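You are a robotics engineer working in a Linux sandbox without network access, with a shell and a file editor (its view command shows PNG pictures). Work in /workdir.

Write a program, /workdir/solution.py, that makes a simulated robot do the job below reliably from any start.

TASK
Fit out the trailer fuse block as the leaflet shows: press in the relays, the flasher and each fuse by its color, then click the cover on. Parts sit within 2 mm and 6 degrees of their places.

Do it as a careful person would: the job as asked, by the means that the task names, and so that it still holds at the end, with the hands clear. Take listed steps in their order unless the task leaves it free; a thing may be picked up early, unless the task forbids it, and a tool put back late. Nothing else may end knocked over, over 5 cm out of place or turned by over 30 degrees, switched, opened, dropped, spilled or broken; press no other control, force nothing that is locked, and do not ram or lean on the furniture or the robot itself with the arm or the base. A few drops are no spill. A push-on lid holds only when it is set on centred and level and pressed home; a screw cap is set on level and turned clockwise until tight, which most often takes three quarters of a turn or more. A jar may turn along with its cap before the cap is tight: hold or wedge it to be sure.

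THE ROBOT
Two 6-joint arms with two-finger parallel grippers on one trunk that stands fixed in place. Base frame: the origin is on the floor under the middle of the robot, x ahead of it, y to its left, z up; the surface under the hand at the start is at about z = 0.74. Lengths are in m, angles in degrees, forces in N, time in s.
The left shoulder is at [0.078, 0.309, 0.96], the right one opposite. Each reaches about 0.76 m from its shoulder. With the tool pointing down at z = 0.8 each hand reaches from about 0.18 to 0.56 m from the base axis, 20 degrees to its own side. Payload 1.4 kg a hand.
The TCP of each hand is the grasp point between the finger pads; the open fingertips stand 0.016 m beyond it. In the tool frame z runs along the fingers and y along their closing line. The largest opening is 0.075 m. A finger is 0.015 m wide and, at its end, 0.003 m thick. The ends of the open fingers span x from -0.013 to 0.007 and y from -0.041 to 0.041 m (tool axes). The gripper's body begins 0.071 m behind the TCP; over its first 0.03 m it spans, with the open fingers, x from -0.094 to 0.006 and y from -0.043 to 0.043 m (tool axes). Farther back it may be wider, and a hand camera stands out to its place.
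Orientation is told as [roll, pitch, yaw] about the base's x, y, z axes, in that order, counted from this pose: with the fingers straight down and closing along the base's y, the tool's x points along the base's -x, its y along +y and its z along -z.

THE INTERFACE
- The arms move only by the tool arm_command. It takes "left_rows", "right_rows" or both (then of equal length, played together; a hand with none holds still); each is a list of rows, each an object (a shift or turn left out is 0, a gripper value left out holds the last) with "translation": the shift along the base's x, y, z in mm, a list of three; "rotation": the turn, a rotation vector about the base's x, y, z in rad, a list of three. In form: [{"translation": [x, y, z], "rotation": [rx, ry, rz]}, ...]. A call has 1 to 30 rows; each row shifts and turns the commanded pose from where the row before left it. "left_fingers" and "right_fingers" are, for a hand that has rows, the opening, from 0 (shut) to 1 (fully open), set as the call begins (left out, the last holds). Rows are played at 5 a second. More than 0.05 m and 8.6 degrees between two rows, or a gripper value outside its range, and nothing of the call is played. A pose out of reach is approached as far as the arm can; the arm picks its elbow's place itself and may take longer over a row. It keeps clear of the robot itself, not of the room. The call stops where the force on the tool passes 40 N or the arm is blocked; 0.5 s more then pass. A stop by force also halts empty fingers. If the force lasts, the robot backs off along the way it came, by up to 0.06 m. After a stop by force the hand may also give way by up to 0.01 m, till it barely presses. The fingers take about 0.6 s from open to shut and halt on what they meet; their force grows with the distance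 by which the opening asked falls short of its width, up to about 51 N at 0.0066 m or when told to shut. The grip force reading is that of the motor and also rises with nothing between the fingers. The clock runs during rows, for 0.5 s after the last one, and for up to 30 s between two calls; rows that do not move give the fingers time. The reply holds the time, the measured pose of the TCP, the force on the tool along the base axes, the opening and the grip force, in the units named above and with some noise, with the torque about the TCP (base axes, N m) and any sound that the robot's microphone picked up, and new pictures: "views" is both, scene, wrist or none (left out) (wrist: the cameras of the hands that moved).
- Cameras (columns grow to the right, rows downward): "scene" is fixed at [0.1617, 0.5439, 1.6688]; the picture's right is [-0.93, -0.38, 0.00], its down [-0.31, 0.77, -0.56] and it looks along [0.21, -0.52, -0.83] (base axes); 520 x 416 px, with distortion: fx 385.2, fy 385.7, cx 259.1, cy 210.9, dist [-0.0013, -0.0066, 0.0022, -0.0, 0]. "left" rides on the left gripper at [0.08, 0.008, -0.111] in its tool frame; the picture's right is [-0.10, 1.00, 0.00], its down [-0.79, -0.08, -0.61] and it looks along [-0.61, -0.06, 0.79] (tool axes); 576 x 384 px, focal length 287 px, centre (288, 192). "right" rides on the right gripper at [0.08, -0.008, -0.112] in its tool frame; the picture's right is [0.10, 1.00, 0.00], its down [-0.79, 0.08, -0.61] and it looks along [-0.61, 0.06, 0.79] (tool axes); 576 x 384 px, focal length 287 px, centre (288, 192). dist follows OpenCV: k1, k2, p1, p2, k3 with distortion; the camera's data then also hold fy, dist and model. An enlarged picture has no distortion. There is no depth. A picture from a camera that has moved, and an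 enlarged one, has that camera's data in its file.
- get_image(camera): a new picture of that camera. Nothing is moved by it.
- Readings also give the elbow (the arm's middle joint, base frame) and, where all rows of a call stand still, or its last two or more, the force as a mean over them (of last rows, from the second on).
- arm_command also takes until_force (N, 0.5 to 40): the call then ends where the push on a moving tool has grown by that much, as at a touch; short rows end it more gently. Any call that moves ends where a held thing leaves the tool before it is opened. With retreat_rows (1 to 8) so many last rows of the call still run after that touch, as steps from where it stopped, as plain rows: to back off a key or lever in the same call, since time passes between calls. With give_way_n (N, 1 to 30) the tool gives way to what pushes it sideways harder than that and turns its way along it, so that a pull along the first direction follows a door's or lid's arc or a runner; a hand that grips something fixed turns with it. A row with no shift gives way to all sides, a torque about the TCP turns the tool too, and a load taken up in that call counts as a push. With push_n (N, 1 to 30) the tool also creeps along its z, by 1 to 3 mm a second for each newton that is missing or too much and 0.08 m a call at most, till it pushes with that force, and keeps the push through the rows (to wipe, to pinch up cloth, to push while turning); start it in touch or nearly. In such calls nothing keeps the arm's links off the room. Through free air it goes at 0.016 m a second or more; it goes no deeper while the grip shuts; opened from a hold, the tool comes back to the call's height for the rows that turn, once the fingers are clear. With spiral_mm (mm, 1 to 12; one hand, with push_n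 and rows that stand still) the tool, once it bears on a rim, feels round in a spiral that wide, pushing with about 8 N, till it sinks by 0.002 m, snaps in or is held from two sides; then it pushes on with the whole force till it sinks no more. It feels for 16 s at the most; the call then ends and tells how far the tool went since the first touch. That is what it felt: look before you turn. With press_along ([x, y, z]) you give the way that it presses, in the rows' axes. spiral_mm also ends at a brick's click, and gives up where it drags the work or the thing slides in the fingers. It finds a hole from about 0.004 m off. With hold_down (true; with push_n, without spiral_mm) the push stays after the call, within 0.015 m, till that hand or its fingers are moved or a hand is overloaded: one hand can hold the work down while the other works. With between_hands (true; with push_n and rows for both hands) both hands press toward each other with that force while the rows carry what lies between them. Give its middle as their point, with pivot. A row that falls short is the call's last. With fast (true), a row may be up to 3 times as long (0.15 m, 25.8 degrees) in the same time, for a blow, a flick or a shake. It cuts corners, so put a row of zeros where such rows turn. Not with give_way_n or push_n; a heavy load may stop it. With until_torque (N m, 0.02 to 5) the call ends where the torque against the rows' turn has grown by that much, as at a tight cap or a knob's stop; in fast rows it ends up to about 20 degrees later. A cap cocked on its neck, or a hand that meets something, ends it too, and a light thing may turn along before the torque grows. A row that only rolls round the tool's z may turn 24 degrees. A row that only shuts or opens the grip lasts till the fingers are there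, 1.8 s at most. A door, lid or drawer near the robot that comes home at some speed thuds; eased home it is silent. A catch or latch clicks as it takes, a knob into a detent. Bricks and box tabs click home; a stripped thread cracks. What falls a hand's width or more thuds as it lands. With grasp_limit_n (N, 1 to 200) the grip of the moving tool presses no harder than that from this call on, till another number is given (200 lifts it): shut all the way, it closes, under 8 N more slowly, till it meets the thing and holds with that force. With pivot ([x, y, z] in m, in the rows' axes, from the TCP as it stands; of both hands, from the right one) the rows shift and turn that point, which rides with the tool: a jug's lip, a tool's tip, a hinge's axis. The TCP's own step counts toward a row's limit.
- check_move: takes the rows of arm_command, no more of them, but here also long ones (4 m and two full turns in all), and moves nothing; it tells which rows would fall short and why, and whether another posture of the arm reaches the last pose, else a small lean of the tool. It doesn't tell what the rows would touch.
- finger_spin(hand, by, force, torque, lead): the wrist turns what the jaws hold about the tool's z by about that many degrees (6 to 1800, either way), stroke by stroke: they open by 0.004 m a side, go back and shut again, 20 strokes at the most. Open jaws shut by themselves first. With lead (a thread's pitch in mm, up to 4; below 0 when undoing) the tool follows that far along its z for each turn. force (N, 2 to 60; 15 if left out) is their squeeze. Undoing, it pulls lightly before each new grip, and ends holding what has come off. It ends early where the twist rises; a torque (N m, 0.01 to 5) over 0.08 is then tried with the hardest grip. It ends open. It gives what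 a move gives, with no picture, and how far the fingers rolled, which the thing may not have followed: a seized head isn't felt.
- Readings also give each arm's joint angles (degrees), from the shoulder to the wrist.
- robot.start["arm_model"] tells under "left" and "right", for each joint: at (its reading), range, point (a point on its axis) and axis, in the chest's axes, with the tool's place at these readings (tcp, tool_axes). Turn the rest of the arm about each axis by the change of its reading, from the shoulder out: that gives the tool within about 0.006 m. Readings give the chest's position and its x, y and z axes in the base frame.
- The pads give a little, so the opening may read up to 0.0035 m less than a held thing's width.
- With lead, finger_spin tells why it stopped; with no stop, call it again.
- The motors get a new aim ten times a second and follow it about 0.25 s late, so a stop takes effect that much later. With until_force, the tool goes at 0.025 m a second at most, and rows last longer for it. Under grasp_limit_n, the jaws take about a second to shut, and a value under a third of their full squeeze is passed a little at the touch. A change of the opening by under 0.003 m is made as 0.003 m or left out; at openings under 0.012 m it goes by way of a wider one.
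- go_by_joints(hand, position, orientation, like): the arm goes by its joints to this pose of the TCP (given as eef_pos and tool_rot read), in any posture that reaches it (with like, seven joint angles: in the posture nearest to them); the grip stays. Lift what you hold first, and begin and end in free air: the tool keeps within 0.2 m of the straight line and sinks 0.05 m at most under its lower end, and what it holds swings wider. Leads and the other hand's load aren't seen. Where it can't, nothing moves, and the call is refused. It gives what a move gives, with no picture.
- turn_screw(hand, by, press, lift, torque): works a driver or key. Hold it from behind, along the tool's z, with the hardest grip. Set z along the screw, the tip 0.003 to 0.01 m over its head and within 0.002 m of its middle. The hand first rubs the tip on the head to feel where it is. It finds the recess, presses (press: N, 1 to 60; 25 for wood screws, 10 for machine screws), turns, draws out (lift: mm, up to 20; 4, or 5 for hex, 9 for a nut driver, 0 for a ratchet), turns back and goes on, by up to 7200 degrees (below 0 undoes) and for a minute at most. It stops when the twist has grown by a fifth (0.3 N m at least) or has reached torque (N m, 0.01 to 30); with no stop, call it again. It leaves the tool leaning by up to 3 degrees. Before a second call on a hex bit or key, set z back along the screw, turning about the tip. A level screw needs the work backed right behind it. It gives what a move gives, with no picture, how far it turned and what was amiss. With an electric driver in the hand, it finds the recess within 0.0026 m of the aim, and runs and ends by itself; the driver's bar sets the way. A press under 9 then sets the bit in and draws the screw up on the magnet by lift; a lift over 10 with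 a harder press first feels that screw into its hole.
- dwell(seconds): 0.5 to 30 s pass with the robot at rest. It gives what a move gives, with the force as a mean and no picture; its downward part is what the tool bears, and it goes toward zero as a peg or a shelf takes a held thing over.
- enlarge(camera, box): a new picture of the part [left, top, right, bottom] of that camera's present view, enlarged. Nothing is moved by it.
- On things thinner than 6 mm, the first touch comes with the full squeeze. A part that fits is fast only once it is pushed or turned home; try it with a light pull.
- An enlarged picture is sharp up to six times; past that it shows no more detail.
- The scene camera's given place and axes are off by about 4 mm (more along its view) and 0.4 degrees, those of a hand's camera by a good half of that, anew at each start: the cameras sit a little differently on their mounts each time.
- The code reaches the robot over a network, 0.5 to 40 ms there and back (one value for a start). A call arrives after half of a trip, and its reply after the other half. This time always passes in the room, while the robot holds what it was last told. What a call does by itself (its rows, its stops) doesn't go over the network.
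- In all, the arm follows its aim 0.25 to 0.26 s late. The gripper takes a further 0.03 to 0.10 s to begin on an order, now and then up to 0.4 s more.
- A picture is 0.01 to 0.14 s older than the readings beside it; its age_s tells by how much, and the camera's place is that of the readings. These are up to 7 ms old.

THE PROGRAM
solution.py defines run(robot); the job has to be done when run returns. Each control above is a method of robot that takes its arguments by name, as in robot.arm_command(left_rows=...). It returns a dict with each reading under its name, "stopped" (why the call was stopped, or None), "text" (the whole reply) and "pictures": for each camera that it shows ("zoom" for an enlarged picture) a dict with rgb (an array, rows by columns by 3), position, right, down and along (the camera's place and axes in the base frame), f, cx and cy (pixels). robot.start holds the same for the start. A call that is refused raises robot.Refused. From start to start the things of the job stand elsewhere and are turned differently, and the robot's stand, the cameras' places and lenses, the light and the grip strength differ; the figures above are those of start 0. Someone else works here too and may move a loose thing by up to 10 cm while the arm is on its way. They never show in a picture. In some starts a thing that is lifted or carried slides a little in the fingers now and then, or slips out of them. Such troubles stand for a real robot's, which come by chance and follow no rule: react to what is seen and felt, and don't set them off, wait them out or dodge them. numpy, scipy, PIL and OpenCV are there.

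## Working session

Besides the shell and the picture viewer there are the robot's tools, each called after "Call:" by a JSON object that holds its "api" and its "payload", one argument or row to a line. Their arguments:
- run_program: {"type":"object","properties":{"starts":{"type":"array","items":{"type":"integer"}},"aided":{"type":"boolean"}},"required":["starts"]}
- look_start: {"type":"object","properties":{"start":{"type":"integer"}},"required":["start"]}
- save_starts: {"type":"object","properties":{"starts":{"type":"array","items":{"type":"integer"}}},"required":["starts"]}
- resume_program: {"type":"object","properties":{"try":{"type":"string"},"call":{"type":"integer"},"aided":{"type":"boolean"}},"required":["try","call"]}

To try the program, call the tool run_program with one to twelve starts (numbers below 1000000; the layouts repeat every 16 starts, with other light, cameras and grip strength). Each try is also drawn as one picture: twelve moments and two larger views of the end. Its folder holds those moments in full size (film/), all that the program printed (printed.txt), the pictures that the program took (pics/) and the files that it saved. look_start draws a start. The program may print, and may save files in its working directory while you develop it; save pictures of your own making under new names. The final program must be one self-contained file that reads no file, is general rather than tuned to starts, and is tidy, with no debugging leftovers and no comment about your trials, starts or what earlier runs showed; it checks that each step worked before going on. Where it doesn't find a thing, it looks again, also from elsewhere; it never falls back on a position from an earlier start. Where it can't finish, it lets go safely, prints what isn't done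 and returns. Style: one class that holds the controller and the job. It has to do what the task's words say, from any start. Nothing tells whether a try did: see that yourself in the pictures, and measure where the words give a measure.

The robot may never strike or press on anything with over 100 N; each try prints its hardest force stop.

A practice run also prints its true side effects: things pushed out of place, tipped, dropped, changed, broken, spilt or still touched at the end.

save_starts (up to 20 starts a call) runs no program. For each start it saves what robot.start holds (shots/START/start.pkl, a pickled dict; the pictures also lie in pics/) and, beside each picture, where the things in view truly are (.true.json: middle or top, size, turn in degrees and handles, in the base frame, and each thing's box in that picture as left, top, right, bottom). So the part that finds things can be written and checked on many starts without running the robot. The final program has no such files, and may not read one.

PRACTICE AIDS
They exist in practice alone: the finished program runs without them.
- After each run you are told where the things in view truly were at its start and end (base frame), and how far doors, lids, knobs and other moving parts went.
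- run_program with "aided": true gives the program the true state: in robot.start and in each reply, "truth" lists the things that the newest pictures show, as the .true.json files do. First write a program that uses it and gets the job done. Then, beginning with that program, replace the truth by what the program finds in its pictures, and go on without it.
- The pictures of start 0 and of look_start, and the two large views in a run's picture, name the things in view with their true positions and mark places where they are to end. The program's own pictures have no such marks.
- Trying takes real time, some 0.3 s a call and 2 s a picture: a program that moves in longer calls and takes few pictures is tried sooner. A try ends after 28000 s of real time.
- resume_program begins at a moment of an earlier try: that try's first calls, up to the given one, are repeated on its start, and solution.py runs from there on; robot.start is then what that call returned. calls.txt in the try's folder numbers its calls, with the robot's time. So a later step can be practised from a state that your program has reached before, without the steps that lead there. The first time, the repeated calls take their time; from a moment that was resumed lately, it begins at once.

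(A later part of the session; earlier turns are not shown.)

```bash
cd /workdir; cat src/m_core.py src/n_cal.py
```

```text
# ---------------------------------------------------------------- the job

OTHER = {"left": "right", "right": "left"}
REST = {hand: tool_pose((0.29, -0.3 * SIDE[hand], 0.95)) for hand in HANDS}
AWAY = {hand: tool_pose((0.24, -0.46 * SIDE[hand], 0.96), -40 * SIDE[hand]) for hand in HANDS}
USUAL_POSTURE = np.array([25, 35, 95, 50, 90, 25.0])
FUSE_SLOTS = ("yellow", "green", "red", "orange", "blue", "purple")     # from left to right
CONVINCING = 0.33                                                       # the rating from which a fit is believed
STAGING = 9                                                             # the cost of setting a part down on its way
Setback = InterruptedError


def need(done, failure):
    if not done:
        raise Setback(failure)


def parts_list():
    """The parts in the leaflet's order, each with its seat in the block's frame."""
    rows = [("left relay", RELAY, None, RELAY_ROW, RELAY_SPACING), ("right relay", RELAY, None, RELAY_ROW, -RELAY_SPACING),
            ("flasher", FLASHER, None, RELAY_ROW, 0)]
    rows += [(f"{colour} fuse", FUSE, colour, FUSE_ROW, (2.5 - FUSE_SLOTS.index(colour)) * FUSE_PITCH)
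             for colour in ("red", "green", "yellow", "purple", "blue", "orange")]
    return [SimpleNamespace(name=name, shape=shape, colour=colour, seat=shift(x * MM, y * MM), pose=None, last_seen=None,
                            seated=False, misses=np.zeros(len(shape.grasps.costs)))
            for name, shape, colour, x, y in rows + [("cover", COVER, None, 0, 0)]]


class FuseBlockJob:
    """Controller and job. Poses are 4 x 4 matrices in the base frame, corrected by the calibration."""

    def __init__(self, robot):
        self.robot = robot
        self.readings = {}
        self.arms = {hand: SimpleNamespace(
            motors=None, aim=None, trend=np.zeros(6), friction=np.array([-FRICTION, FRICTION]),
            offsets=np.zeros(6), base=np.zeros(3), mount=nominal_mount(hand), fingertips=None, white=np.full(3, 150.0),
            load=None, held=None, taken=None, width=None)
            for hand in HANDS}
        self.play, self.snapped = PLAY, False
        self.block = self.leaflet = None
        self.sightings, self.racks, self.parts = [], [], parts_list()
        self.note(robot.start)

    # ------------------------------------------------------------ readings

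    def note(self, reply):
        self.readings.update(reply)
        self.snapped |= any("heard" in line and ("snap" in line or "click" in line)
                            for line in reply.get("text", "").splitlines())
        if "heard" in reply.get("text", ""): self.trace([l for l in reply["text"].splitlines() if "heard" in l])  # trace
        for hand, arm in self.arms.items():
            turned = Rotation.from_euler("xyz", self.readings[f"{hand}_tool_rot"], degrees=True).as_matrix()
            motors = inverse(hand, pose(turned, self.readings[f"{hand}_eef_pos"]) @ DOWN)
            told = np.delete(self.readings[f"{hand}_joint angles"], 2)
            motors = np.where(abs(motors - told) < 0.3, (motors + told) / 2, told)
            if arm.motors is not None:
                moved = motors - arm.motors
                arm.trend = np.clip(arm.trend + np.where(abs(moved) > 0.09, moved / 0.125, 0), -1, 1)
            arm.motors = motors
        return reply

    def links(self, hand):
        arm = self.arms[hand]
        sag, side = give(hand, arm.motors, arm.trend)
        return arm.motors + arm.offsets + sag + self.play * side

    def pose_at(self, hand, links):
        return shift(*self.arms[hand].base) @ forward(hand, links)

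    def solve(self, hand, poses):
        return inverse(hand, shift(*-self.arms[hand].base) @ poses)

    def tool(self, hand):
        return self.pose_at(hand, self.links(hand))

    def gap(self, hand):
        return self.readings[f"{hand}_finger_gap"]

    def force(self, hand):
        return np.array(self.readings[f"{hand}_wrist_force"])

    def look(self, hand, point=None, zoom=1.0):
        """A picture from a hand's camera, enlarged about a point if zoom is over 1."""
        arm, other = self.arms[hand], self.arms[OTHER[hand]]
        tools = {h: self.tool(h) for h in HANDS}
        if other.load and not arm.load:
            tools[OTHER[hand]] = other.load.pose @ inv(other.held)
        screens = [(tools[h] @ shift(y=side * self.gap(h) / 2), FINGERS[side]) for h in HANDS for side in (-1, 1)]
        view = SimpleNamespace(hand=hand, tool=tools[hand], camera=tools[hand] @ arm.mount, motors=arm.motors,
                               trend=arm.trend, white=arm.white, tops=[],
                               screens=screens + [(T, GRIPPER) for T in tools.values()])
        if zoom > 1:
            view.f, view.centre = FOCAL, PICTURE / 2
            box = (PICTURE / zoom).astype(int)
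            corner = np.clip(project(view, point) - box / 2, 0, PICTURE - box).astype(int)
            picture = self.robot.enlarge(camera=hand, box=[int(v) for v in (*corner, *(corner + box))])["pictures"]["zoom"]
        else:
            picture = self.robot.get_image(camera=hand)["pictures"][hand]
        view.rgb, view.f, view.centre = picture["rgb"], picture["f"], np.array([picture["cx"], picture["cy"]]) - 0.5
        return view

    # ------------------------------------------------------------ motion

    def motors_for(self, hand, links, trend=0.0):
        sag, side = give(hand, links, trend)
        return links - self.arms[hand].offsets - sag - self.play * side

    def anchor(self, hand):
        """Sets the arm's aim to where it stands, so that the aim is known."""
        arm = self.arms[hand]
        motors = np.clip(arm.motors, LOWEST, HIGHEST)
        T = forward(hand, motors)
        angles = Rotation.from_matrix((T @ DOWN)[:3, :3]).as_euler("xyz", degrees=True)
        self.note(self.robot.go_by_joints(hand=hand, position=T[:3, 3].tolist(), orientation=angles.tolist()))
        arm.aim = motors

    def send(self, hand, aims, opening=None, **options):
        """Plays joint aims, one to a row. False if the arm was stopped or fell short."""
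        arm = self.arms[hand]
        if arm.aim is None:
            self.anchor(hand)
        if opening is not None:
            options[f"{hand}_fingers"] = float(np.clip(opening / WIDEST, 0, 1))
        aims = np.clip(aims, LOWEST + 0.3, HIGHEST - 0.3)
        rows, last = [], forward(hand, arm.aim)
        for T in (forward(hand, aim) for aim in aims):
            move, turning = T[:3, 3] - last[:3, 3], rotvec(T[:3, :3] @ last[:3, :3].T)
            pieces = int(max(np.linalg.norm(move) / 0.049, np.linalg.norm(turning) / np.radians(8.5))) + 1
            rows += [{"translation": (move / pieces / MM).tolist(), "rotation": (turning / pieces).tolist()}] * pieces
            last = T
        for first in range(0, len(rows), 30):
            try:
                reply = self.note(self.robot.arm_command(**{f"{hand}_rows": rows[first:first + 30]}, **options))
            except self.robot.Refused as refusal:
                reply = {"stopped": refusal, "text": ""}
            options.pop(f"{hand}_fingers", None)
            if reply["stopped"] or "short" in reply["text"]:
                self.trace("stopped", hand, reply["stopped"], [l for l in reply["text"].split("\n") if "short" in l])
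                arm.aim = None
                return False
        arm.aim = aims[-1]
        return True

    def follow(self, hand, path, **options):
        """Leads the links along a path of joint angles, each aim ahead of its joint by the friction."""
        arm = self.arms[hand]
        start, last, trend, aims = arm.motors, self.links(hand), arm.trend, []
        for links in path:
            way = np.clip((links - last) / 0.04, -1, 1)
            trend = np.clip(trend + (links - last) / 0.125, -1, 1)
            aims.append(self.motors_for(hand, links, trend) + abs(way) * np.where(way > 0, *arm.friction[::-1]))
            last = links
        return self.send(hand, aims, **options)

    def line(self, hand, start, goal, pace=0.03, turning=7.0):
        """Joint angles along a straight way, a row's worth apart."""
        count = int(max(np.linalg.norm(goal[:3, 3] - start[:3, 3]) / pace, angle_between(start, goal) / turning)) + 1
        return self.solve(hand, np.array([between(start, goal, (k + 1) / count) for k in range(count)]))

    def swing(self, hand, start, goal):
        """Joint angles along the way on which all joints turn evenly."""
        first, last = self.solve(hand, start), self.solve(hand, goal)
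        fine = np.linspace(first, last, 13)
        poses = [forward(hand, q) for q in fine]
        count = max(max(np.linalg.norm(a[:3, 3] - b[:3, 3]) / 0.042, angle_between(a, b) / 7.5)
                    for a, b in zip(poses, poses[1:])) * 12
        return np.linspace(first, last, int(max(count, abs(last - first).max() / 12)) + 2)[1:]

    def glide(self, hand, goal, pace=0.02, **options):
        path = self.line(hand, self.tool(hand), goal, pace)
        return not np.isnan(path).any() and self.follow(hand, path, **options)

    def nudge(self, hand, goal, free=True):
        """One small step to a pose. In free air, what the joints fall short by tells their friction."""
        arm = self.arms[hand]
        if arm.aim is None:
            self.anchor(hand)
        wanted = self.solve(hand, goal) - self.links(hand)
        if np.isnan(wanted).any():
            return False
        way = np.sign(wanted) * (abs(wanted) > 0.07)
        slack = self.play * (way - arm.trend) * abs(way) * [1, 0, 0, 0, 0.5, 1]
        aim = np.where(way != 0, arm.motors + wanted + slack + np.where(way > 0, *arm.friction[::-1]), arm.aim)
        if not self.send(hand, [aim]):
            return False
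        self.trace("  nudge", hand, wanted.round(2), "left", (self.solve(hand, goal) - self.links(hand)).round(2),
                   "lag", (aim - arm.motors).round(2))
        for j in np.flatnonzero(way * free):
            side = int(way[j] > 0)
            lag = arm.friction[side, j] + 0.5 * (aim[j] - arm.motors[j] - arm.friction[side, j])
            arm.friction[side, j] = way[j] * np.clip(way[j] * lag, 0.1, 2.5 * FRICTION[j])
        return True

    def approach(self, hand, goal, back):
        """Comes to a pose against the direction back, in shrinking steps that keep the joints sliding."""
        aside = short = np.inf
        for distance, tries in ((0.016, 1), (0.008, 1), (0.004, 3), (0, 3)):
            for _ in range(tries):
                if not self.nudge(hand, shift(*back * distance) @ goal, free=distance > 0):
                    return False
                miss = at(self.tool(hand), TIP) - at(goal, TIP) - back * distance
                aside, short = np.linalg.norm(np.cross(miss, back)), abs(miss @ back)
                self.trace("approach", hand, distance, (miss / MM).round(1))
                if aside < 1.8 * MM and (distance or short < 1.6 * MM):
                    break
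        return max(aside, short) < 3.5 * MM

    def travel(self, hand, goal, opening=None, beside=False):
        """Goes to a pose by the lowest way that keeps clear of the bench. The other arm makes room, unless beside."""
        other, start, ends = OTHER[hand], self.tool(hand), np.array([self.links(hand), self.solve(hand, goal)])
        balls, boxes = self.loaded_hand(hand, max(self.gap(hand), opening or 0)), [CLUTTER] + self.obstacles()
        if joint_room(ends[1]) < 0:
            return False

        def apart(path):
            there = self.arm_balls(other, self.links(other), self.loaded_hand(other, self.gap(other)))
            return min(ball_distance(self.arm_balls(hand, q, balls), there) for q in path)

        def room_on(path):
            room = clearances(hand, np.array([self.pose_at(hand, q) for q in path]), balls, boxes).min(0)
            return np.r_[room, apart(path) - 0.008 if beside else 1]

        needed, ways = np.minimum(0.022, room_on(ends) - 0.002), []
        raised = [[shift(z=max(0, level - T[2, 3])) @ T for T in (start, goal)] for level in (0.85, 0.89, 0.94, 1.0)]
        for stops in [[]] + raised + [[raised[k][0], via[hand], raised[k][1]] for via in (REST, AWAY) for k in (0, 2)]:
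            stops = [start] + [T for T in stops if joint_room(self.solve(hand, T)) > 1] + [goal]
            path = np.vstack([self.swing(hand, a, b) for a, b in zip(stops, stops[1:]) if not np.allclose(a, b)]
                             or ends[1:])
            room = room_on(np.vstack([path, (path + np.vstack([ends[0], path[:-1]])) / 2]))
            ways.append(((room - needed).min(), (room >= np.minimum(needed, 0.006)).all(), path))
            if ways[-1][0] >= 0:
                break
        spare, passable, path = max(ways, key=lambda way: (way[1], way[0]))
        self.trace("travel", hand, goal[:3, 3].round(3), "ways", len(ways), "rows", len(path), "spare %.3f %.3f" % (spare, needed.min()), passable)
        if passable and not beside and apart(path) < 0.05:
            self.travel(other, AWAY[other], beside=True)
            passable = apart(path) > min(0.02, apart(ends[:1]) - 0.002)
        return passable and self.follow(hand, path, opening=opening)

    def loaded_hand(self, hand, gap):
        arm = self.arms[hand]
        return np.vstack([hand_balls(gap)] + ([moved(arm.held, corner_balls(arm.load.shape))] if arm.load else []))

    def arm_balls(self, hand, links, balls):
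        """Balls in the base frame that fill the arm's links, and then the hand's."""
        return moved(shift(*self.arms[hand].base), np.vstack([link_balls(hand, links), moved(forward(hand, links), balls)]))

    # ------------------------------------------------------------ calibration

    def sight_block(self, view, span=0.04):
        """Finds the block in a view and keeps the sighting for the calibration."""
        fit = find_block(view, inv(view.camera) @ self.block, span)
        if fit:
            sag, side = give(view.hand, view.motors, view.trend)
            self.sightings.append(SimpleNamespace(hand=view.hand, fit=fit, links=view.motors + sag, side=side))
            self.calibrate()
        return fit

    def calibrate(self):
        """Fits the block's place, the backlash, the arms' errors and the cameras' mounts to all sightings."""
        slop = np.diag(np.r_[[0.7 * MM] * 3, [np.radians(0.15)] * 3] ** 2)
        whiten = [np.linalg.inv(np.linalg.cholesky(slop + s.fit.spread)) for s in self.sightings]
        per_arm = np.r_[0.4, 0.5, 0.5, 4, 4, 4, np.array([3, 4, 3, 1.7, 1.7, 3.5]) * MM, [np.radians(0.25)] * 3]
        doubt = np.r_[0.2, 0.2, 0.5 * MM, 5, 1, [0.4] * 6, per_arm, per_arm]
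        usual = np.r_[self.block[:2, 3], TABLE_Z + BLOCK_HEIGHT, np.zeros(len(doubt) - 3)]

        def unpack(x):
            arms = {}
            for hand, y in zip(HANDS, x[11:].reshape(2, -1)):
                drift = (forward(hand, USUAL_POSTURE + y[:6]) - forward(hand, USUAL_POSTURE))[:3, 3]
                arms[hand] = y[:6], y[6:9] - drift, nominal_mount(hand) @ twist(y[9:])
            return shift(*x[:3]) @ turn("z", x[3]), PLAY * np.exp(x[4] + x[5:11]), arms

        def misfit(x):
            block, play, arms = unpack(x)
            out = [(x - usual) / doubt]
            for s, W in zip(self.sightings, whiten):
                offsets, base, mount = arms[s.hand]
                camera = shift(*base) @ forward(s.hand, s.links + offsets + play * s.side) @ mount
                miss = W @ untwist(inv(camera @ s.fit.pose) @ block)
                out.append(miss / (1 + (miss / 3) ** 2) ** 0.25)
            for hand, arm in self.arms.items():
                if arm.fingertips is not None:
                    tips = at(inv(arms[hand][2]), FINGERTIPS)
                    out.append((tips[:, :2] / tips[:, 2:] - arm.fingertips).ravel() / 0.001)
            return np.concatenate(out)

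        x = least_squares(misfit, usual, x_scale=np.minimum(doubt, np.r_[0.01, 0.01, doubt[2:]]), max_nfev=12).x
        self.block, self.play, arms = unpack(x)
        for hand, arm in self.arms.items():
            arm.offsets, arm.base, arm.mount = arms[hand]
        self.trace("calibrated", x[:4], "rms %.2f" % misfit(x)[len(x):].std(), self.play.round(2), *[(y[:6].round(1), (y[6:12] / MM).round(1)) for y in x[11:].reshape(2, -1)])

    def view_pose(self, hand, target, distance, yaw, lean, side=0.0, row=100):
        """The tool's pose from which its camera sees the target at this distance, in this picture row."""
        T = turn("z", yaw) @ turn("x", side) @ tool_pose((0, 0, 0), 0, lean)
        ray = unit(np.array([0, (row - 192) / 287, 1]))
        return shift(*(target - at(T @ self.arms[hand].mount, ray * distance))) @ T

    def trace(self, *words):
        pass

    # ------------------------------------------------------------ learning the arms and the bench

    def fixtures(self):
        """Boxes round what stands fast: the robot's stand, the block on its board and the leaflets."""
        ground = self.block @ shift(z=-BLOCK_HEIGHT)
        boxes = STAND + [box(ground, (0.135, 0.245, 0.026)), block_box(self.block),
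                         box(ground @ shift(0.26, -0.23, 0.135), (0.2, 0.44, 0.28))]
        foot = ground @ shift(0.085, 0.24) if self.leaflet is None else self.leaflet
        length = 0.5 if self.leaflet is None else 0.44
        return boxes + [box(foot @ turn("y", LEAFLET_LEAN) @ shift(0.05, 0, 0.15), (0.1, length, 0.32))]

    def obstacles(self, but=None):
        lying = [shape_box(part.shape, part.pose) for part in self.parts
                 if part.pose is not None and part is not but and not self.holder(part)]
        return self.fixtures() + self.racks + lying

    def block_viewpoints(self, hand):
        """A few poses that see the block, with the wrist's joints set very differently."""
        target = at(self.block, [-0.012, 0, 0])
        choices = list(itertools.product((0.24, 0.29, 0.34, 0.39, 0.44, 0.5), range(-135, 91, 15),
                                         (-10, 5, 20, 35, 50), (-30, -15, 0, 15, 30)))
        poses = np.array([self.view_pose(hand, target, *choice) for choice in choices])
        q = self.solve(hand, poses)
        distance = np.array(choices)[:, 0]
        eyes = (poses @ self.arms[hand].mount)[:, :3, 3]
        ok = (joint_room(q) > 6) & (poses[:, 2, 3] > 0.87) & ((eyes - target)[:, 2] / distance > 0.55)
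        ok[ok] = clearance(hand, poses[ok], hand_balls(WIDEST), self.fixtures()) > 0.025
        poses, q, distance = poses[ok], q[ok], distance[ok]
        low, high = np.percentile(q[:, 3:], [5, 95], axis=0)
        low, high = np.maximum(low, [0, 60, -70]), np.minimum(high, [80, 120, 70])
        chosen = []
        for wish in ((0.4, 0.6, 1), (0.9, 0, 0.7), (0.1, 1, 0.5), (0.9, 0.8, 0.2), (0.2, 0.2, 0), (0.5, 0.5, 0.6)):
            off = (q[:, 3:] - low) / (high - low) - wish
            chosen.append(poses[((off ** 2) @ [0.5, 1, 2] + 3 * distance).argmin()])
        return chosen

    def learn_arm(self, hand):
        """Calibrates one arm and its camera on the block and on its own fingertips."""
        arm, views = self.arms[hand], []
        for k in range(12):
            count = sum(s.hand == hand for s in self.sightings)
            if k >= 6 and count >= 5 and arm.fingertips is not None:
                break
            self.travel(hand, self.block_viewpoints(hand)[k % 6], WIDEST)
            views.append(self.look(hand))
            centre = self.block[:3, 3]
            zoom = np.linalg.norm(views[-1].camera[:3, 3] - centre) / (0.18 if count else 0.28)
            self.sight_block(self.look(hand, centre, zoom), 0.05 if count else 0.09)
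            tips = find_fingertips(views, arm.mount) if k >= 4 else None
            if tips is not None:
                arm.fingertips = (tips - views[0].centre) / views[0].f
        self.calibrate()
        return arm.fingertips is not None and sum(s.hand == hand for s in self.sightings) >= 3

    def find_the_block(self):
        """Looks over the bench with the right hand's camera until it shows the block."""
        for x, y in itertools.product((0.36, 0.28, 0.44), (-0.22, -0.05, -0.4)):
            self.follow("right", self.swing("right", self.tool("right"), tool_pose((x, y, 0.97))), opening=WIDEST)
            view = self.look("right")
            self.block = shift(x + 0.12, y, TABLE_Z + BLOCK_HEIGHT)
            fit = find_block(view, inv(view.camera) @ self.block, 0.2)
            if fit:
                self.block = shift(*(view.camera @ fit.pose)[:2, 3], TABLE_Z + BLOCK_HEIGHT)
                return True
        return False
```

```bash
cd /workdir; cat src/o_search.py src/p_plan.py
```

```text
    # ------------------------------------------------------------ finding the parts

    def survey(self, near=None, skew=0):
        """Looks over the bench from above, or over the part of it near a point. Gives the views and their charts."""
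        cells = at(self.block, np.mgrid[-0.24:0.13:0.02, -0.46:0.47:0.02, -BLOCK_HEIGHT:0:1].reshape(3, -1).T)
        cells = cells[(cells[:, 0] > 0.17) & (near is None or np.linalg.norm((cells - near)[:, :2], axis=1) < 0.14)]
        poses = np.array([tool_pose((x, y, z), yaw + skew, lean) for x, y, z, yaw, lean in itertools.product(
            np.arange(0.25, 0.56, 0.05), np.arange(-0.6, 0.41, 0.1), (0.93, 0.99), range(-50, 51, 25), (-25, -10, 5))])
        options, shown = [], []
        for hand, arm in self.arms.items():
            ok = (joint_room(self.solve(hand, poses)) > 6) & (poses[:, 1, 3] * SIDE[hand] < 0.15)
            ok[ok] = clearance(hand, poses[ok], hand_balls(WIDEST), self.fixtures()) > 0.03
            for T in poses[ok]:
                view = SimpleNamespace(camera=T @ arm.mount, f=FOCAL, centre=PICTURE / 2)
                options.append((hand, T))
                shown.append(well_placed(project(view, cells))
                             * np.clip((unit(view.camera[:3, 3] - cells)[:, 2] - 0.65) / 0.2, 0, 1))
        shown, covered, views = np.array(shown), np.zeros(len(cells)), []
        for _ in range(14):
            gain = np.maximum(shown - covered, 0).sum(1)
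            if gain.max() < 0.012 * len(cells) + 3:
                break
            here = {hand: self.tool(hand)[:3, 3] for hand in HANDS}
            best = (gain / [1 + 2 * np.linalg.norm(T[:3, 3] - here[hand]) for hand, T in options]).argmax()
            hand, T = options[best]
            if self.travel(hand, T, WIDEST):
                views.append(self.look(hand))
                covered = np.maximum(covered, shown[best])
            shown[best] = 0
        charts = [chart_view(view, self.block) for view in views]
        for hand, arm in self.arms.items():
            whites = [seen.white for view, seen in zip(views, charts) if view.hand == hand]
            arm.white = np.median(whites, axis=0) if whites else arm.white
        return views, charts

    def learn_bench(self):
        """Finds the racks, the leaflet and the parts."""
        views, charts = self.survey()
        self.racks = find_racks(merged(charts, [np.where(seen.wood, 1, -0.5 * seen.bare) for seen in charts]), self.block)
        votes = sum(leaflet_votes(view, self.block) for view in views)
        self.leaflet = self.block @ LEAFLET_FEET[votes.argmax()] if votes.max() > 25 else None
        self.trace("bench", [mm(inv(self.block) @ r.pose) for r in self.racks], votes.max(), mm(LEAFLET_FEET[votes.argmax()]))
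        self.follow_leads(self.parts, charts, 8)

    def search(self, part):
        """Looks for a part near where it was last seen, then all over the bench from other places."""
        for near, skew in ((part.last_seen, 0), (None, 12), (None, -12)):
            charts = self.survey(near, skew)[1]
            self.follow_leads([part], charts, 4 if near is not None else 10)
            if part.pose is not None:
                return
        raise LookupError(f"the {part.name} is nowhere to be seen")

    def follow_leads(self, parts, charts, most):
        """Looks closely at the likeliest places of each missing part, until it is found."""
        for part in sorted(parts, key=lambda one: [one.shape is s for s in (FLASHER, RELAY, FUSE)]):
            for k, lead in enumerate(self.leads(part, charts)[:most] if charts else ()):
                if self.examine(part, lead, k):
                    break

    def viewpoint(self, target, distance, variety=0):
        """The hand and its pose that look down on the target most steeply, the present pose if that will do."""
        choices = np.array(list(itertools.product(distance + np.arange(4) * 0.05, range(-90, 91, 15), range(-25, 36, 12))))
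        best = (np.inf, None, None)
        for hand, arm in self.arms.items():
            now = self.tool(hand)
            poses = np.array([self.view_pose(hand, target, *choice, row=95) for choice in choices] + [now])
            way = (poses @ arm.mount)[:, :3, 3] - target
            cost = (5 * abs(0.92 - unit(way)[:, 2]) + 5 * abs(np.linalg.norm(way, axis=1) - distance)
                    + np.r_[0.45 + abs(choices[:, 1] - 40 * np.sin(2 * variety)) / 200, variety % 3 == 2]
                    + np.linalg.norm(poses[:, :3, 3] - now[:3, 3], axis=1))
            view = SimpleNamespace(camera=now @ arm.mount, f=FOCAL, centre=PICTURE / 2)
            ok = (joint_room(self.solve(hand, poses)) > 5) & (arm.load is None)
            ok[-1] &= well_placed(project(view, target + np.array([[-1, -1, 0], [-1, 1, 0], [1, -1, 0], [1, 1, 0]])
                                          * (distance - 0.1) / 3)).all()
            ok[ok] = clearance(hand, poses[ok], hand_balls(WIDEST), [TABLE] + self.obstacles()) > 0.02
            if ok.any() and cost[ok].min() < best[0]:
                best = cost[ok].min(), hand, poses[ok][cost[ok].argmin()]
        return best[1:]

    def look_for(self, hand, part, point, reach, block=None):
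        """A picture that frames a part near a point, and knows what else may hide it."""
        block = self.block if block is None else block
        size = np.linalg.norm(part.shape.corners - part.shape.middle, axis=1).max()
        distance = np.linalg.norm((self.tool(hand) @ self.arms[hand].mount)[:3, 3] - point)
        view = self.look(hand, point, min(6, 0.6 * distance / (size + reach)))
        if part.shape is not COVER:
            view.tops = self.racks + [block_box(block)]
            view.screens += [(block @ one.seat if one.seated else one.pose, one.shape.planes[int(one.shape is FLASHER)])
                             for one in self.parts if one is not part and one.pose is not None and one.shape is not COVER]
        return view

    def tops(self):
        return self.racks + [block_box(self.block)]

    def identify(self, hand, part, point, reach):
        """Notes the part's pose if the hand's camera shows it resting near the point."""
        view = self.look_for(hand, part, point, reach)
        fit = recognise(view, part, point, reach)
        view.fit = fit  # trace
        self.trace("identify", part.name, hand, point.round(3), fit and (round(fit.rating, 2), mm(fit.pose)))
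        if not fit or fit.rating < CONVINCING or self.claimed(part, at(fit.pose, part.shape.middle)):
            return False
        part.pose, part.last_seen = settled(part.shape, fit.pose, self.tops()), fit.pose[:3, 3]
        return True

    def claimed(self, part, point):
        """Whether another part is known to be at this point."""
        return any(np.linalg.norm((point - at(one.pose, one.shape.middle))[:2]) < (0.012 if one.shape is FUSE else 0.024)
                   for one in self.parts if one is not part and one.pose is not None and one.shape is not COVER)

    def leads(self, part, charts):
        """The likeliest places of the part on the charts."""
        boxes = [one for one in self.obstacles(but=part)
                 if part.shape is FLASHER or not any(one is rack for rack in self.racks)]
        taken = np.any([box_distance(one, at(self.block, CHART)) < 0.012 for one in boxes], axis=0)
        return [point for point in at(self.block, spots(part, charts, taken)) if not self.claimed(part, point)]

    def examine(self, part, point, variety=0):
        """Looks from close by whether the part is near a point."""
        hand, T = self.viewpoint(point, 0.36 if part.shape is COVER else 0.22, variety)
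        if hand is None or not (np.allclose(T, self.tool(hand)) or self.travel(hand, T, WIDEST)):
            return False
        if part.shape is COVER:
            return self.identify(hand, part, point, 0.07)
        near = [lead for lead in self.leads(part, [chart_view(self.look(hand), self.block)])
                if np.linalg.norm((lead - point)[:2]) < 0.045]
        return self.identify(hand, part, near[0] if near else point, 0.022)

    # ------------------------------------------------------------ planning

    def stance_costs(self, hand, part, poses, widths):
        """For tool poses that hold the part: their costs, infinite if they can't be had, and the fingers' openings."""
        raised, boxes = shift(z=HOVER) @ poses, self.obstacles(but=part)
        costs = np.maximum(posture_costs(self.solve(hand, poses)), posture_costs(self.solve(hand, raised)))
        slack, openings = np.zeros(len(poses)), np.zeros(len(poses))
        for width in np.unique(widths):
            index = np.flatnonzero(np.isfinite(costs) & (widths == width))
            index = index[clearance(hand, raised[index], hand_balls(width + 0.009), boxes) > 0.002]
            for margin in (0.007, 0.0045, 0.0025):
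                room = clearances(hand, poses[index], hand_balls(width + 2 * margin), [TABLE] + boxes)
                free = np.minimum(room[:, 1:].min(1) + 2 * MM, margin) * (room[:, 0] > 0.7 * MM)
                better = index[free > slack[index]]
                slack[better], openings[better] = free[free > slack[index]], width + 2 * margin
                index = index[free < margin]
        return np.where(slack > 0.5 * MM, costs + 0.007 / np.maximum(slack, 1e-4) - 1, np.inf), openings

    def grasp_costs(self, hand, part, place, only=True):
        """The costs and the openings of all grasps of the part, were it at this place."""
        grasps = part.shape.grasps
        index = np.flatnonzero(only & ((place @ grasps.poses)[:, 2, 2] < -0.45))
        costs, openings = np.full(len(grasps.costs), np.inf), grasps.widths + 0.009
        costs[index], openings[index] = self.stance_costs(hand, part, place @ grasps.poses[index], grasps.widths[index])
        return costs + part.misses, openings

    def seat_costs(self, part):
        grasps = part.shape.grasps
        return grasps.costs + np.min([self.grasp_costs("right", part, seat, grasps.by_head)[0]
                                      for seat in twins(part.shape, self.block @ part.seat)], axis=0)

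    def giving_poses(self):
        """Poses of the left hand, over the middle of the bench, in which it may offer a part; with their costs."""
        poses = np.array([shift(x, y, z) @ turn("z", yaw) @ turn("y", lean) @ turn("x", roll) @ DOWN
                          for x, y, z, yaw, lean, roll in itertools.product(
                              np.arange(0.3, 0.5, 0.045), np.arange(-0.14, 0.13, 0.065), (0.84, 0.9),
                              range(-180, 180, 15), range(-60, 61, 20), (-30, 0, 30))
                          if x > self.block[0, 3] - 0.19])
        costs = 3 * posture_costs(self.solve("left", poses)) + 10 * (poses[:, 2, 3] - 0.84)
        ok = costs < 2.5
        ok[ok] = clearance("left", poses[ok], hand_balls(0.045), [TABLE] + self.obstacles()) > 0.025
        return poses[ok], costs[ok]

    def plan_meeting(self, part, held, width, seat_costs, offers):
        """How the left hand, holding the part so, can give it to the right: (cost, its pose, the right's grasp)."""
        grasps, best, boxes = part.shape.grasps, (np.inf, None, None), [TABLE] + self.obstacles()
        giver = moved(inv(held), hand_balls(width))
        leaving = np.vstack([moved(inv(held) @ shift(z=-back), hand_balls(width + 0.012)) for back in (0, 0.008, 0.02)])
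        for k in np.argsort(seat_costs)[:min(60, np.isfinite(seat_costs).sum())]:
            taker = hand_balls(grasps.widths[k] + 0.012)
            coming = np.vstack([moved(shift(z=back) @ grasps.poses[k], taker) for back in (0, 0.008, 0.02)])
            apart = min(ball_distance(giver, coming),
                        ball_distance(np.vstack([giver, leaving]), moved(grasps.poses[k], hand_balls(grasps.widths[k]))))
            if seat_costs[k] > best[0] or apart < 2 * MM:
                continue
            ways = np.array([offers[0] @ held @ shift(z=back) @ grasps.poses[k] for back in (0, 2 * HOVER)])
            q = self.solve("right", ways)
            costs = seat_costs[k] + (0.005 / apart) ** 2 + offers[1] + 3 * posture_costs(q).max(0)
            index = np.argsort(costs)[:min(60, (costs < best[0]).sum())]
            for i in index[np.minimum(*(clearance("right", way[index], taker, boxes) for way in ways)) > 0.02]:
                left = self.arm_balls("left", self.solve("left", offers[0][i]), hand_balls(width))
                right = self.arm_balls("right", q[0, i], taker)
                if min(ball_distance(left[:LINK_BALLS], right), ball_distance(left, right[:LINK_BALLS])) > 0.025:
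                    best = costs[i], offers[0][i], k
                    self.apart = apart  # trace
                    break
        return best

    def router(self, part):
        """A function that gives, for a place, the best (cost, hand, grasp, opening) that leads on to the seat."""
        grasps, seat_costs, meetings = part.shape.grasps, self.seat_costs(part), {}
        offers = None if part.shape is COVER else self.giving_poses()

        def route(place):
            costs, openings = self.grasp_costs("right", part, place, np.isfinite(seat_costs))
            k = (costs + seat_costs).argmin()
            best = costs[k] + seat_costs[k], "right", k, openings[k]
            costs, openings = self.grasp_costs("left", part, place, offers is not None)
            costs += grasps.costs + 2
            for k in np.argsort(costs)[:8]:
                if costs[k] < best[0]:
                    if k not in meetings:
                        meetings[k] = self.plan_meeting(part, inv(grasps.poses[k]), grasps.widths[k], seat_costs, offers)[0]
                    best = min(best, (costs[k] + meetings[k], "left", k, openings[k]))
            return best
        return route

    def free_places(self, part):
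        """A few points of the bench before the block, each well clear of all things."""
        grid = at(self.block, np.mgrid[-0.19:0.03:0.015, -0.3:0.41:0.015, -BLOCK_HEIGHT:0:1].reshape(3, -1).T)
        room = np.min([box_distance(one, grid) for one in self.obstacles(but=part)], axis=0)
        room = np.where(grid[:, 0] > 0.26, room - (0.08 if part.shape is COVER else 0), 0)
        places = []
        for wish in ((0.37, -0.02), (0.33, 0.12), (0.42, -0.14), (0.36, -0.3)):
            merit = np.minimum(room, 0.06) - 0.15 * np.linalg.norm(grid[:, :2] - wish, axis=1) - (room < 0.032)
            if merit.max() > -0.5 and all(np.linalg.norm(grid[merit.argmax()] - place) > 0.03 for place in places):
                places.append(grid[merit.argmax()])
        return places

    def plan_staging(self, hand, part, held, width, route):
        """Where the hand can set the part down so that it gets on from there: (cost, place, opening)."""
        shape = part.shape
        rests = [resting(shape, attitude, 0) for attitude in attitudes(shape, whole=True) if steady(shape, attitude)]
        places = np.array([shift(*point) @ turn("z", yaw) @ rest for point in self.free_places(part)
                           for yaw in range(0, 360, 30) for rest in rests if (rest @ inv(held))[2, 2] < -0.45])
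        if len(places) == 0:
            return np.inf, None, None
        poses = shift(z=MM) @ places @ inv(held)
        costs, openings = self.stance_costs(hand, part, poses, np.full(len(poses), width))
        costs += 2 * (1 + poses[:, 2, 2])
        costs[[clearance_of(shape, place, self.obstacles(but=part)) < 0.006 for place in places]] = np.inf
        index = np.flatnonzero(costs < min(costs.min() + 2, 99))
        options = [(costs[k] + route(places[k])[0], k) for k in index[::len(index) // 40 + 1]]
        cost, k = min(options, default=(np.inf, 0))
        return cost, places[k], openings[k]

    def plan_laying(self, hand, part):
        """A free place where the hand can let go of the part just over the bench, however it then comes to lie."""
        arm = self.arms[hand]
        rests = [resting(part.shape, tool_pose((0, 0, 0), yaw, lean) @ pose(arm.held[:3, :3]), 0)
                 for yaw in range(0, 360, 30) for lean in (0, 20, 40)]
        places = np.array([shift(*point) @ rest for point in self.free_places(part) for rest in rests]).reshape(-1, 4, 4)
        costs, openings = self.stance_costs(hand, part, shift(z=2 * MM) @ places @ inv(arm.held),
                                            np.full(len(places), arm.width))
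        need(np.isfinite(costs).any(), "there is no place to set it down")
        return places[costs.argmin()], openings[costs.argmin()]

    def plan_pick(self, part):
        """The best (cost, hand, grasp, opening) for a resting part, if need be only to set it down elsewhere."""
        grasps, route = part.shape.grasps, self.router(part)
        best = route(part.pose)
        for hand in HANDS if best[0] > STAGING else ():
            costs, openings = self.grasp_costs(hand, part, part.pose)
            costs += np.minimum(grasps.costs, 2 + 0.3 * grasps.costs) + STAGING - 4
            for k in np.argsort(costs)[:3]:
                if costs[k] + 4 < best[0]:
                    onward = self.plan_staging(hand, part, inv(grasps.poses[k]), grasps.widths[k], route)[0]
                    best = min(best, (costs[k] + onward, hand, k, openings[k]))
        return best
```

```bash
cd /workdir; cat src/q_act.py src/r_run.py; cat solution.py
```

```text
    # ------------------------------------------------------------ taking and giving

    def sight(self, hand, part, doubt, reach):
        """Corrects the pose of a part that the hand is about to take. False if the picture doesn't show it there."""
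        view = self.look_for(hand, part, at(part.pose, part.shape.middle), reach)
        fit = track(view, part, part.pose, with_roll(part.shape, in_frame(part.pose, doubt)), reach)
        self.trace("sight", part.name, hand, fit and (round(fit.rating, 2), mm(inv(part.pose) @ fit.pose)))
        if reach > 0.01 and not self.holder(part):
            middle = at(part.pose, part.shape.middle)
            fresh = recognise(view, part, middle, reach)
            self.trace("  fresh", fresh and (round(fresh.rating, 2), mm(inv(part.pose) @ fresh.pose)))
            fit = fresh if fresh and (not fit or fresh.rating > fit.rating + 0.06) else fit
        view.fit = fit  # trace
        if not fit or fit.rating < 0.8 * CONVINCING:
            return False
        part.pose = min(twins(part.shape, fit.pose), key=lambda twin: angle_between(twin, part.pose))
        return True

    def holder(self, part):
        return next((hand for hand, arm in self.arms.items() if arm.load is part), None)

    def holds(self, hand):
        """Whether the fingers stand as far apart as they should on the hand's load."""
        return -0.0045 < self.gap(hand) - self.arms[hand].width < 0.0015

    def take(self, hand, part, k, back):
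        """From just off the part, closes in on it against the direction back and grips it. False if that fails."""
        arm, grasps = self.arms[hand], part.shape.grasps
        if not (self.glide(hand, shift(*back * 0.022) @ part.pose @ grasps.poses[k])
                and self.sight(hand, part, doubt_of(2.5, 1.5), 0.005)
                and self.approach(hand, part.pose @ grasps.poses[k], back)):
            return False
        held, opening = inv(self.tool(hand)) @ part.pose, self.gap(hand)
        arm.width = grasps.widths[k]
        self.send(hand, [arm.motors] * 3, 0)
        self.trace("shut", hand, self.gap(hand), "off", mm(held @ grasps.poses[k]))
        if not self.holds(hand):
            self.send(hand, [arm.motors] * 2, opening)
            return False
        arm.load, arm.held = part, squared_up(part.shape, held)
        arm.taken = arm.held
        return True

    def let_go(self, hand, opening, back):
        """Opens the fingers where they stand and draws them off along a direction."""
        arm = self.arms[hand]
        self.send(hand, [arm.motors])
        self.send(hand, [arm.motors] * 2, opening)
        arm.load = None
        self.withdraw(hand, back)

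    def withdraw(self, hand, back, distance=HOVER):
        goal = shift(*back * distance) @ self.tool(hand)
        self.nudge(hand, between(self.tool(hand), goal, 0.006 / distance), free=False)
        return self.glide(hand, goal, 0.012)

    def check_hold(self, hand, block=None):
        """Makes sure that the load is still in the fingers, and sees how it sits there."""
        arm, part, tool = self.arms[hand], self.arms[hand].load, self.tool(hand)
        part.last_seen = tool[:3, 3]
        if self.gap(hand) < arm.width - 0.0045:
            arm.load = part.pose = None
            raise Setback("it slipped out of the fingers")
        shape, expected = part.shape, tool @ arm.taken
        view = self.look_for(hand, part, at(tool @ arm.held, shape.middle), 0.008, block)
        fit, slid = (track(view, part, expected, with_roll(shape, in_frame(arm.taken, doubt)), reach) for doubt, reach in (
            (doubt_of((1.5, 0.5, 1.5), (0.7, 2, 0.7)), 0.003), (doubt_of((5, 0.6, 5), (1, 8, 1)), 0.007)))
        self.trace("hold", hand, *[f and (round(f.rating, 2), mm(inv(tool) @ f.pose @ inv(arm.taken) @ shift(*TIP) ) ) for f in (fit, slid)])
        if slid and slid.rating > max(CONVINCING, fit.rating + 0.08 if fit else 0):
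            arm.taken, fit = inv(tool) @ slid.pose, slid
        view.fit = fit  # trace
        if fit and fit.rating > 0.6 * CONVINCING:
            arm.held = inv(tool) @ fit.pose

    def pick(self, part):
        """Takes a resting part with the hand and the grasp that suit it best."""
        grasps = part.shape.grasps
        for _ in range(4):
            planned = part.pose = settled(part.shape, part.pose, self.tops())
            cost, hand, k, opening = self.plan_pick(part)
            self.trace("plan", part.name, round(cost, 1), hand, k, grasps.names[k], opening)
            if not np.isfinite(cost):
                part.pose = None
                raise Setback("no grasp reaches it")
            part.misses[k] += 1
            need(self.travel(hand, shift(z=HOVER) @ planned @ grasps.poses[k], opening), "the way to it is barred")
            if not self.sight(hand, part, doubt_of((8, 8, 4), (2, 2, 6)), 0.02):
                part.pose = None
                self.examine(part, at(planned, part.shape.middle))
                raise Setback("it isn't where it was seen")
            place = settled(part.shape, part.pose, self.tops())
            if (angle_between(planned, place) < 10 and np.linalg.norm((planned - place)[:3, 3]) < 0.015
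                    and np.isfinite(self.grasp_costs(hand, part, place, np.arange(len(grasps.costs)) == k)[0][k])):
                taken = self.take(hand, part, k, UP)
                self.withdraw(hand, UP)
                need(taken, "the grasp missed")
                part.misses[k] -= 1
                return
            part.misses[k] -= 0.7
        raise Setback("the pictures don't agree on how it lies")

    def hand_over(self, part, offer, k):
        """The left hand holds the part out, and the right one takes it by its head."""
        left, grasps = self.arms["left"], part.shape.grasps
        need(self.travel("left", offer), "the left hand didn't get to the meeting")
        self.check_hold("left")
        planned = part.pose = self.tool("left") @ left.held
        back, start = planned[:3, 2], planned @ grasps.poses[k]
        part.misses[k] += 0.5
        need(self.travel("right", shift(*back * 2 * HOVER) @ start, grasps.widths[k] + 0.012, beside=True),
             "the right hand didn't get to the meeting")
        seen = self.glide("right", shift(*back * HOVER) @ start) and self.sight("right", part, doubt_of(6, 2.5), 0.015)
        spin = yaw_of(inv(planned) @ part.pose)
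        if seen and abs(spin) > 12:
            left.held = left.taken = left.held @ turn("z", spin if part.shape is FLASHER else 90 * round(spin / 90))
        elif seen and self.take("right", part, k, back):
            part.misses[k] -= 0.5
            return self.let_go("left", left.width + 0.014, -self.tool("left")[:3, 2])
        self.glide("right", shift(*back * 2 * HOVER) @ start)
        raise Setback("the right hand couldn't take it")

    def set_down(self, hand, part, place, opening):
        """Lays the part on the bench, to take it anew."""
        arm = self.arms[hand]
        need(self.travel(hand, shift(z=HOVER) @ place @ inv(arm.held)), "the way to the free place is barred")
        self.check_hold(hand)
        goal = place @ inv(arm.held)
        self.glide(hand, shift(z=0.016) @ goal, 0.012)
        for height in np.arange(0.01, -0.013, -0.003):
            self.nudge(hand, shift(z=height) @ goal, free=height > 0.005)
            above = at(self.tool(hand), TIP)[2] - at(goal, TIP)[2]
            self.trace("lower", round(height, 3), round(above, 4))
            if above - height > 0.0035 and height < 0:
                break
        part.pose, part.last_seen = place, place[:3, 3]
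        self.let_go(hand, opening, UP)

    # ------------------------------------------------------------ pressing in

    def sight_seat(self, part, block):
        """The block's pose, from a close picture of the marks round the part's seat."""
        arm = self.arms["right"]
        view = self.look("right", at(block, part.seat[:3, 3] * [0.5, 0.85, 1] + [-0.02, 0, 0]), 1 if part.shape is COVER else 1.7)
        view.screens += [(block @ one.seat, planes) for one in self.parts if one.seated for planes in one.shape.planes[:2]]
        if arm.load and part.shape is not COVER:
            view.screens += [(view.tool @ arm.held, planes) for planes in part.shape.planes]
        fits = []
        for x, y in ((0, 0), (5, 0), (-5, 0), (0, 5), (0, -5), (10, 0), (-10, 0)):
            guess = block @ shift(x * MM, y * MM)
            visible = unhidden(view, at(guess, MARKS.points))
            fit = fit_block(view, inv(view.camera) @ guess, visible=visible, tilt=0.012) if visible.sum() > 30 else None
            if fit and fit.support > 0.35 * visible.sum() and fit.slots > 8:
                fits.append(fit)
                if fit.support > 0.7 * visible.sum():
                    break
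        need(fits, "the block's marks aren't seen")
        fit = max(fits, key=lambda one: one.support)
        self.trace("seat", len(fits), fit.support, fit.slots, visible.sum(), mm(inv(block @ part.seat) @ view.camera @ fit.pose @ part.seat))
        return view.camera @ fit.pose

    def over_seat(self, seat, height):
        """The tool's pose that puts the load's lowest point this high over the seat, with no needless turn."""
        arm, tool = self.arms["right"], self.tool("right")
        pins = arm.load.shape.pins
        ideal = seat @ shift(z=pins + height) @ inv(arm.held)
        if angle_between(tool, ideal) > (0.5 if arm.load.shape is COVER else 1.5):
            return ideal
        return shift(*at(seat, [0, 0, height]) - at(tool @ arm.held, [0, 0, -pins])) @ tool

    def pins_over(self, seat):
        """Where the middle of the load's lowest points is, in the seat's frame."""
        arm = self.arms["right"]
        return at(inv(seat) @ self.tool("right") @ arm.held, [0, 0, -arm.load.shape.pins])

    def push(self, force):
        """Presses the right hand's load straight down with about this force. True if it is heard to snap home."""
        arm = self.arms["right"]
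        J = jacobian("right", arm.motors, at(forward("right", arm.motors) @ arm.held, [0, 0, -arm.load.shape.pins]))
        way = np.degrees(np.linalg.solve(J, [0, 0, -MM, 0, 0, 0]))
        lead = np.clip(abs(way) / 0.01, 0, 1) * np.where(way > 0, *arm.friction[::-1])
        self.send("right", [arm.motors + np.degrees(-J[2] * force / STIFFNESS) + lead] * 2)
        self.trace("push", force, self.force("right"), self.gap("right"), self.snapped)
        return self.snapped

    def enter(self, part, spin, block, offset):
        """Leads the pins into their slots. Gives the block's pose and whether they went in."""
        arm = self.arms["right"]
        for heights in ((0.009, 0.005), (0.002, -0.001, -0.004)):
            block = self.sight_seat(part, block)
            seat = block @ part.seat @ spin
            for height in heights:
                self.nudge("right", shift(*offset) @ self.over_seat(seat, height), free=height > 0.001)
                self.trace("  pins", height, (self.pins_over(seat) / MM).round(1))
        if self.push(4) or self.push(7):
            return block, True
        block = self.sight_seat(part, block)
        self.check_hold("right", block)
        pins = self.pins_over(block @ part.seat @ spin)
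        self.trace("entered?", (pins / MM).round(1))
        if pins[2] > -0.002:
            T = self.tool("right") @ arm.held
            ray = unit(at(T, [0, 0, -part.shape.pins]) - (self.tool("right") @ arm.mount)[:3, 3])
            arm.held = arm.taken = inv(self.tool("right")) @ shift(*ray * np.clip(-pins[2] / ray[2], -0.002, 0.002)) @ T
        return block, pins[2] < -0.002

    def press_in(self, part, spin, opening):
        """Carries the part to its seat and presses it home."""
        arm, block = self.arms["right"], self.block
        need(self.travel("right", self.over_seat(block @ part.seat @ spin, 0.035)), "the way to the block is barred")
        block = self.sight_seat(part, block)
        self.check_hold("right", block)
        self.glide("right", self.over_seat(block @ part.seat @ spin, 0.02), 0.01)
        self.snapped = False
        for dither in (0, 0, 1, -1, 2, -2):
            self.nudge("right", self.over_seat(block @ part.seat @ spin, 0.014))
            block, entered = self.enter(part, spin, block, self.tool("right")[:3, 0] * [1, 1, 0] * dither * 1.2 * MM)
            if entered:
                force = next((force for force in range(10, 32, 3) if self.push(force)), None)
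                if force:
                    self.push(min(force + 3, 31))
                    part.pose, part.seated = self.block @ part.seat, True
                    self.let_go("right", opening, UP)
                    return self.check_seated(part, block)
            self.send("right", [arm.motors])
            self.glide("right", shift(z=0.02 - self.pins_over(block @ part.seat @ spin)[2]) @ self.tool("right"), 0.005)
            self.check_hold("right", block)
        raise Setback("it doesn't go in")

    def check_seated(self, part, block):
        """Looks whether the part sits home in its seat; if not, it has to be taken again."""
        block = self.sight_seat(part, block)
        seat = block @ part.seat
        view = self.look_for("right", part, at(seat, part.shape.middle), 0.008, block)
        fit = track(view, part, seat, doubt_of((0.7, 0.7, 4), 2), 0.006)
        view.fit = fit  # trace
        self.trace("seated?", part.name, fit and (round(fit.rating, 2), mm(inv(seat) @ fit.pose)))
        if fit and fit.rating > CONVINCING and (inv(seat) @ fit.pose)[2, 3] > 0.002:
            part.pose, part.seated = fit.pose, False
            raise Setback("it stands proud of its seat")

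    # ------------------------------------------------------------ the whole job

    def step(self, part):
        """Takes the part one step nearer to its seat, from wherever it is."""
        hand = self.holder(part)
        if hand is None:
            if part.pose is None:
                self.search(part)
            return self.pick(part)
        self.check_hold(hand)
        arm = self.arms[hand]
        if hand == "right":
            spins = np.array(twins(part.shape, np.eye(4)))
            costs, openings = self.stance_costs(hand, part, self.block @ part.seat @ spins @ inv(arm.held),
                                                np.full(len(spins), arm.width))
            self.trace("seating", costs.round(1), openings)
            if costs.min() < np.inf and arm.held[2, 2] < -0.45:
                return self.press_in(part, spins[costs.argmin()], openings[costs.argmin()])
        elif part.shape is not COVER:
            cost, offer, k = self.plan_meeting(part, arm.held, arm.width, self.seat_costs(part), self.giving_poses())
            self.trace("meeting", round(cost, 1), k is not None and (part.shape.grasps.names[k], mm(offer @ DOWN)))
            if cost < 2 * STAGING:
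                return self.hand_over(part, offer, k)
        cost, place, opening = self.plan_staging(hand, part, arm.held, arm.width, self.router(part))
        self.trace("staging", cost, place is not None and mm(place))
        self.set_down(hand, part, *((place, opening) if np.isfinite(cost) else self.plan_laying(hand, part)))

    def fit(self, part):
        for _ in range(24):
            try:
                self.step(part)
            except Setback as setback:
                print(f"{part.name}: {setback}")
                self.trace("SETBACK", part.name, setback)
            if part.seated:
                return
        raise LookupError(f"the {part.name} could not be fitted")

    def get_ready(self):
        """Finds the block, calibrates both arms on it and surveys the bench."""
        self.follow("left", self.swing("left", self.tool("left"), REST["left"]), opening=WIDEST)
        if not self.find_the_block():
            raise LookupError("the fuse block is nowhere to be seen")
        for hand in ("right", "left"):
            if not self.learn_arm(hand):
                raise LookupError(f"the {hand} hand's camera doesn't show the block well enough")
        self.learn_bench()

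    def clear_hands(self):
        """Lays down what a hand still holds, and takes both hands off the bench."""
        for hand, arm in self.arms.items():
            if arm.load:
                with contextlib.suppress(Setback):
                    self.set_down(hand, arm.load, *self.plan_laying(hand, arm.load))
            if self.block is not None:
                self.travel(hand, REST[hand])

    def run(self):
        try:
            self.get_ready()
            for part in self.parts:
                self.fit(part)
        except (LookupError, self.robot.Refused) as failure:
            print(f"Stopped: {failure}.")
        self.clear_hands()
        missing = [part.name for part in self.parts if not part.seated]
        print(f"Not fitted: {', '.join(missing)}." if missing else "All parts are pressed in and the cover is on.")
import sys; sys.path.insert(0,'/workdir')
from dbg import *
def tru(j):
    t=[t for t in j.truth if 'cover' in t['name']]
    return t and (t[0]['centre'],t[0]['yaw'],t[0]['tilt'])
def body(j):
    j.restore('/workdir/runs/019_start52/state_over.pkl')
    p=j.parts[-1]; arm=j.arms['right']; spin=turn('z',180); block=j.block
    for h in (.035,.02,.014,.009,.005,.002,-.001,-.004,-.007,-.01):
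        j.nudge('right',j.over_seat(block @ spin, h),free=h>.003)
        block=j.sight_seat(p,block)
        j.check_hold('right',block); j.trace('H',h,(j.pins_over(block@spin)/MM).round(1),mm(inv(block@spin)@j.tool('right')@arm.held)[3:],tru(j),j.force('right'))
    for f in (4,8,12,16,20,24,28):
        s=j.push(f)
        block=j.sight_seat(p,block)
        j.check_hold('right',block); j.trace('F',f,(j.pins_over(block@spin)/MM).round(1),tru(j))
        if s: break
    j.let_go('right',.075,UP); j.look('right'); j.trace(tru(j))
run=main(body)
```

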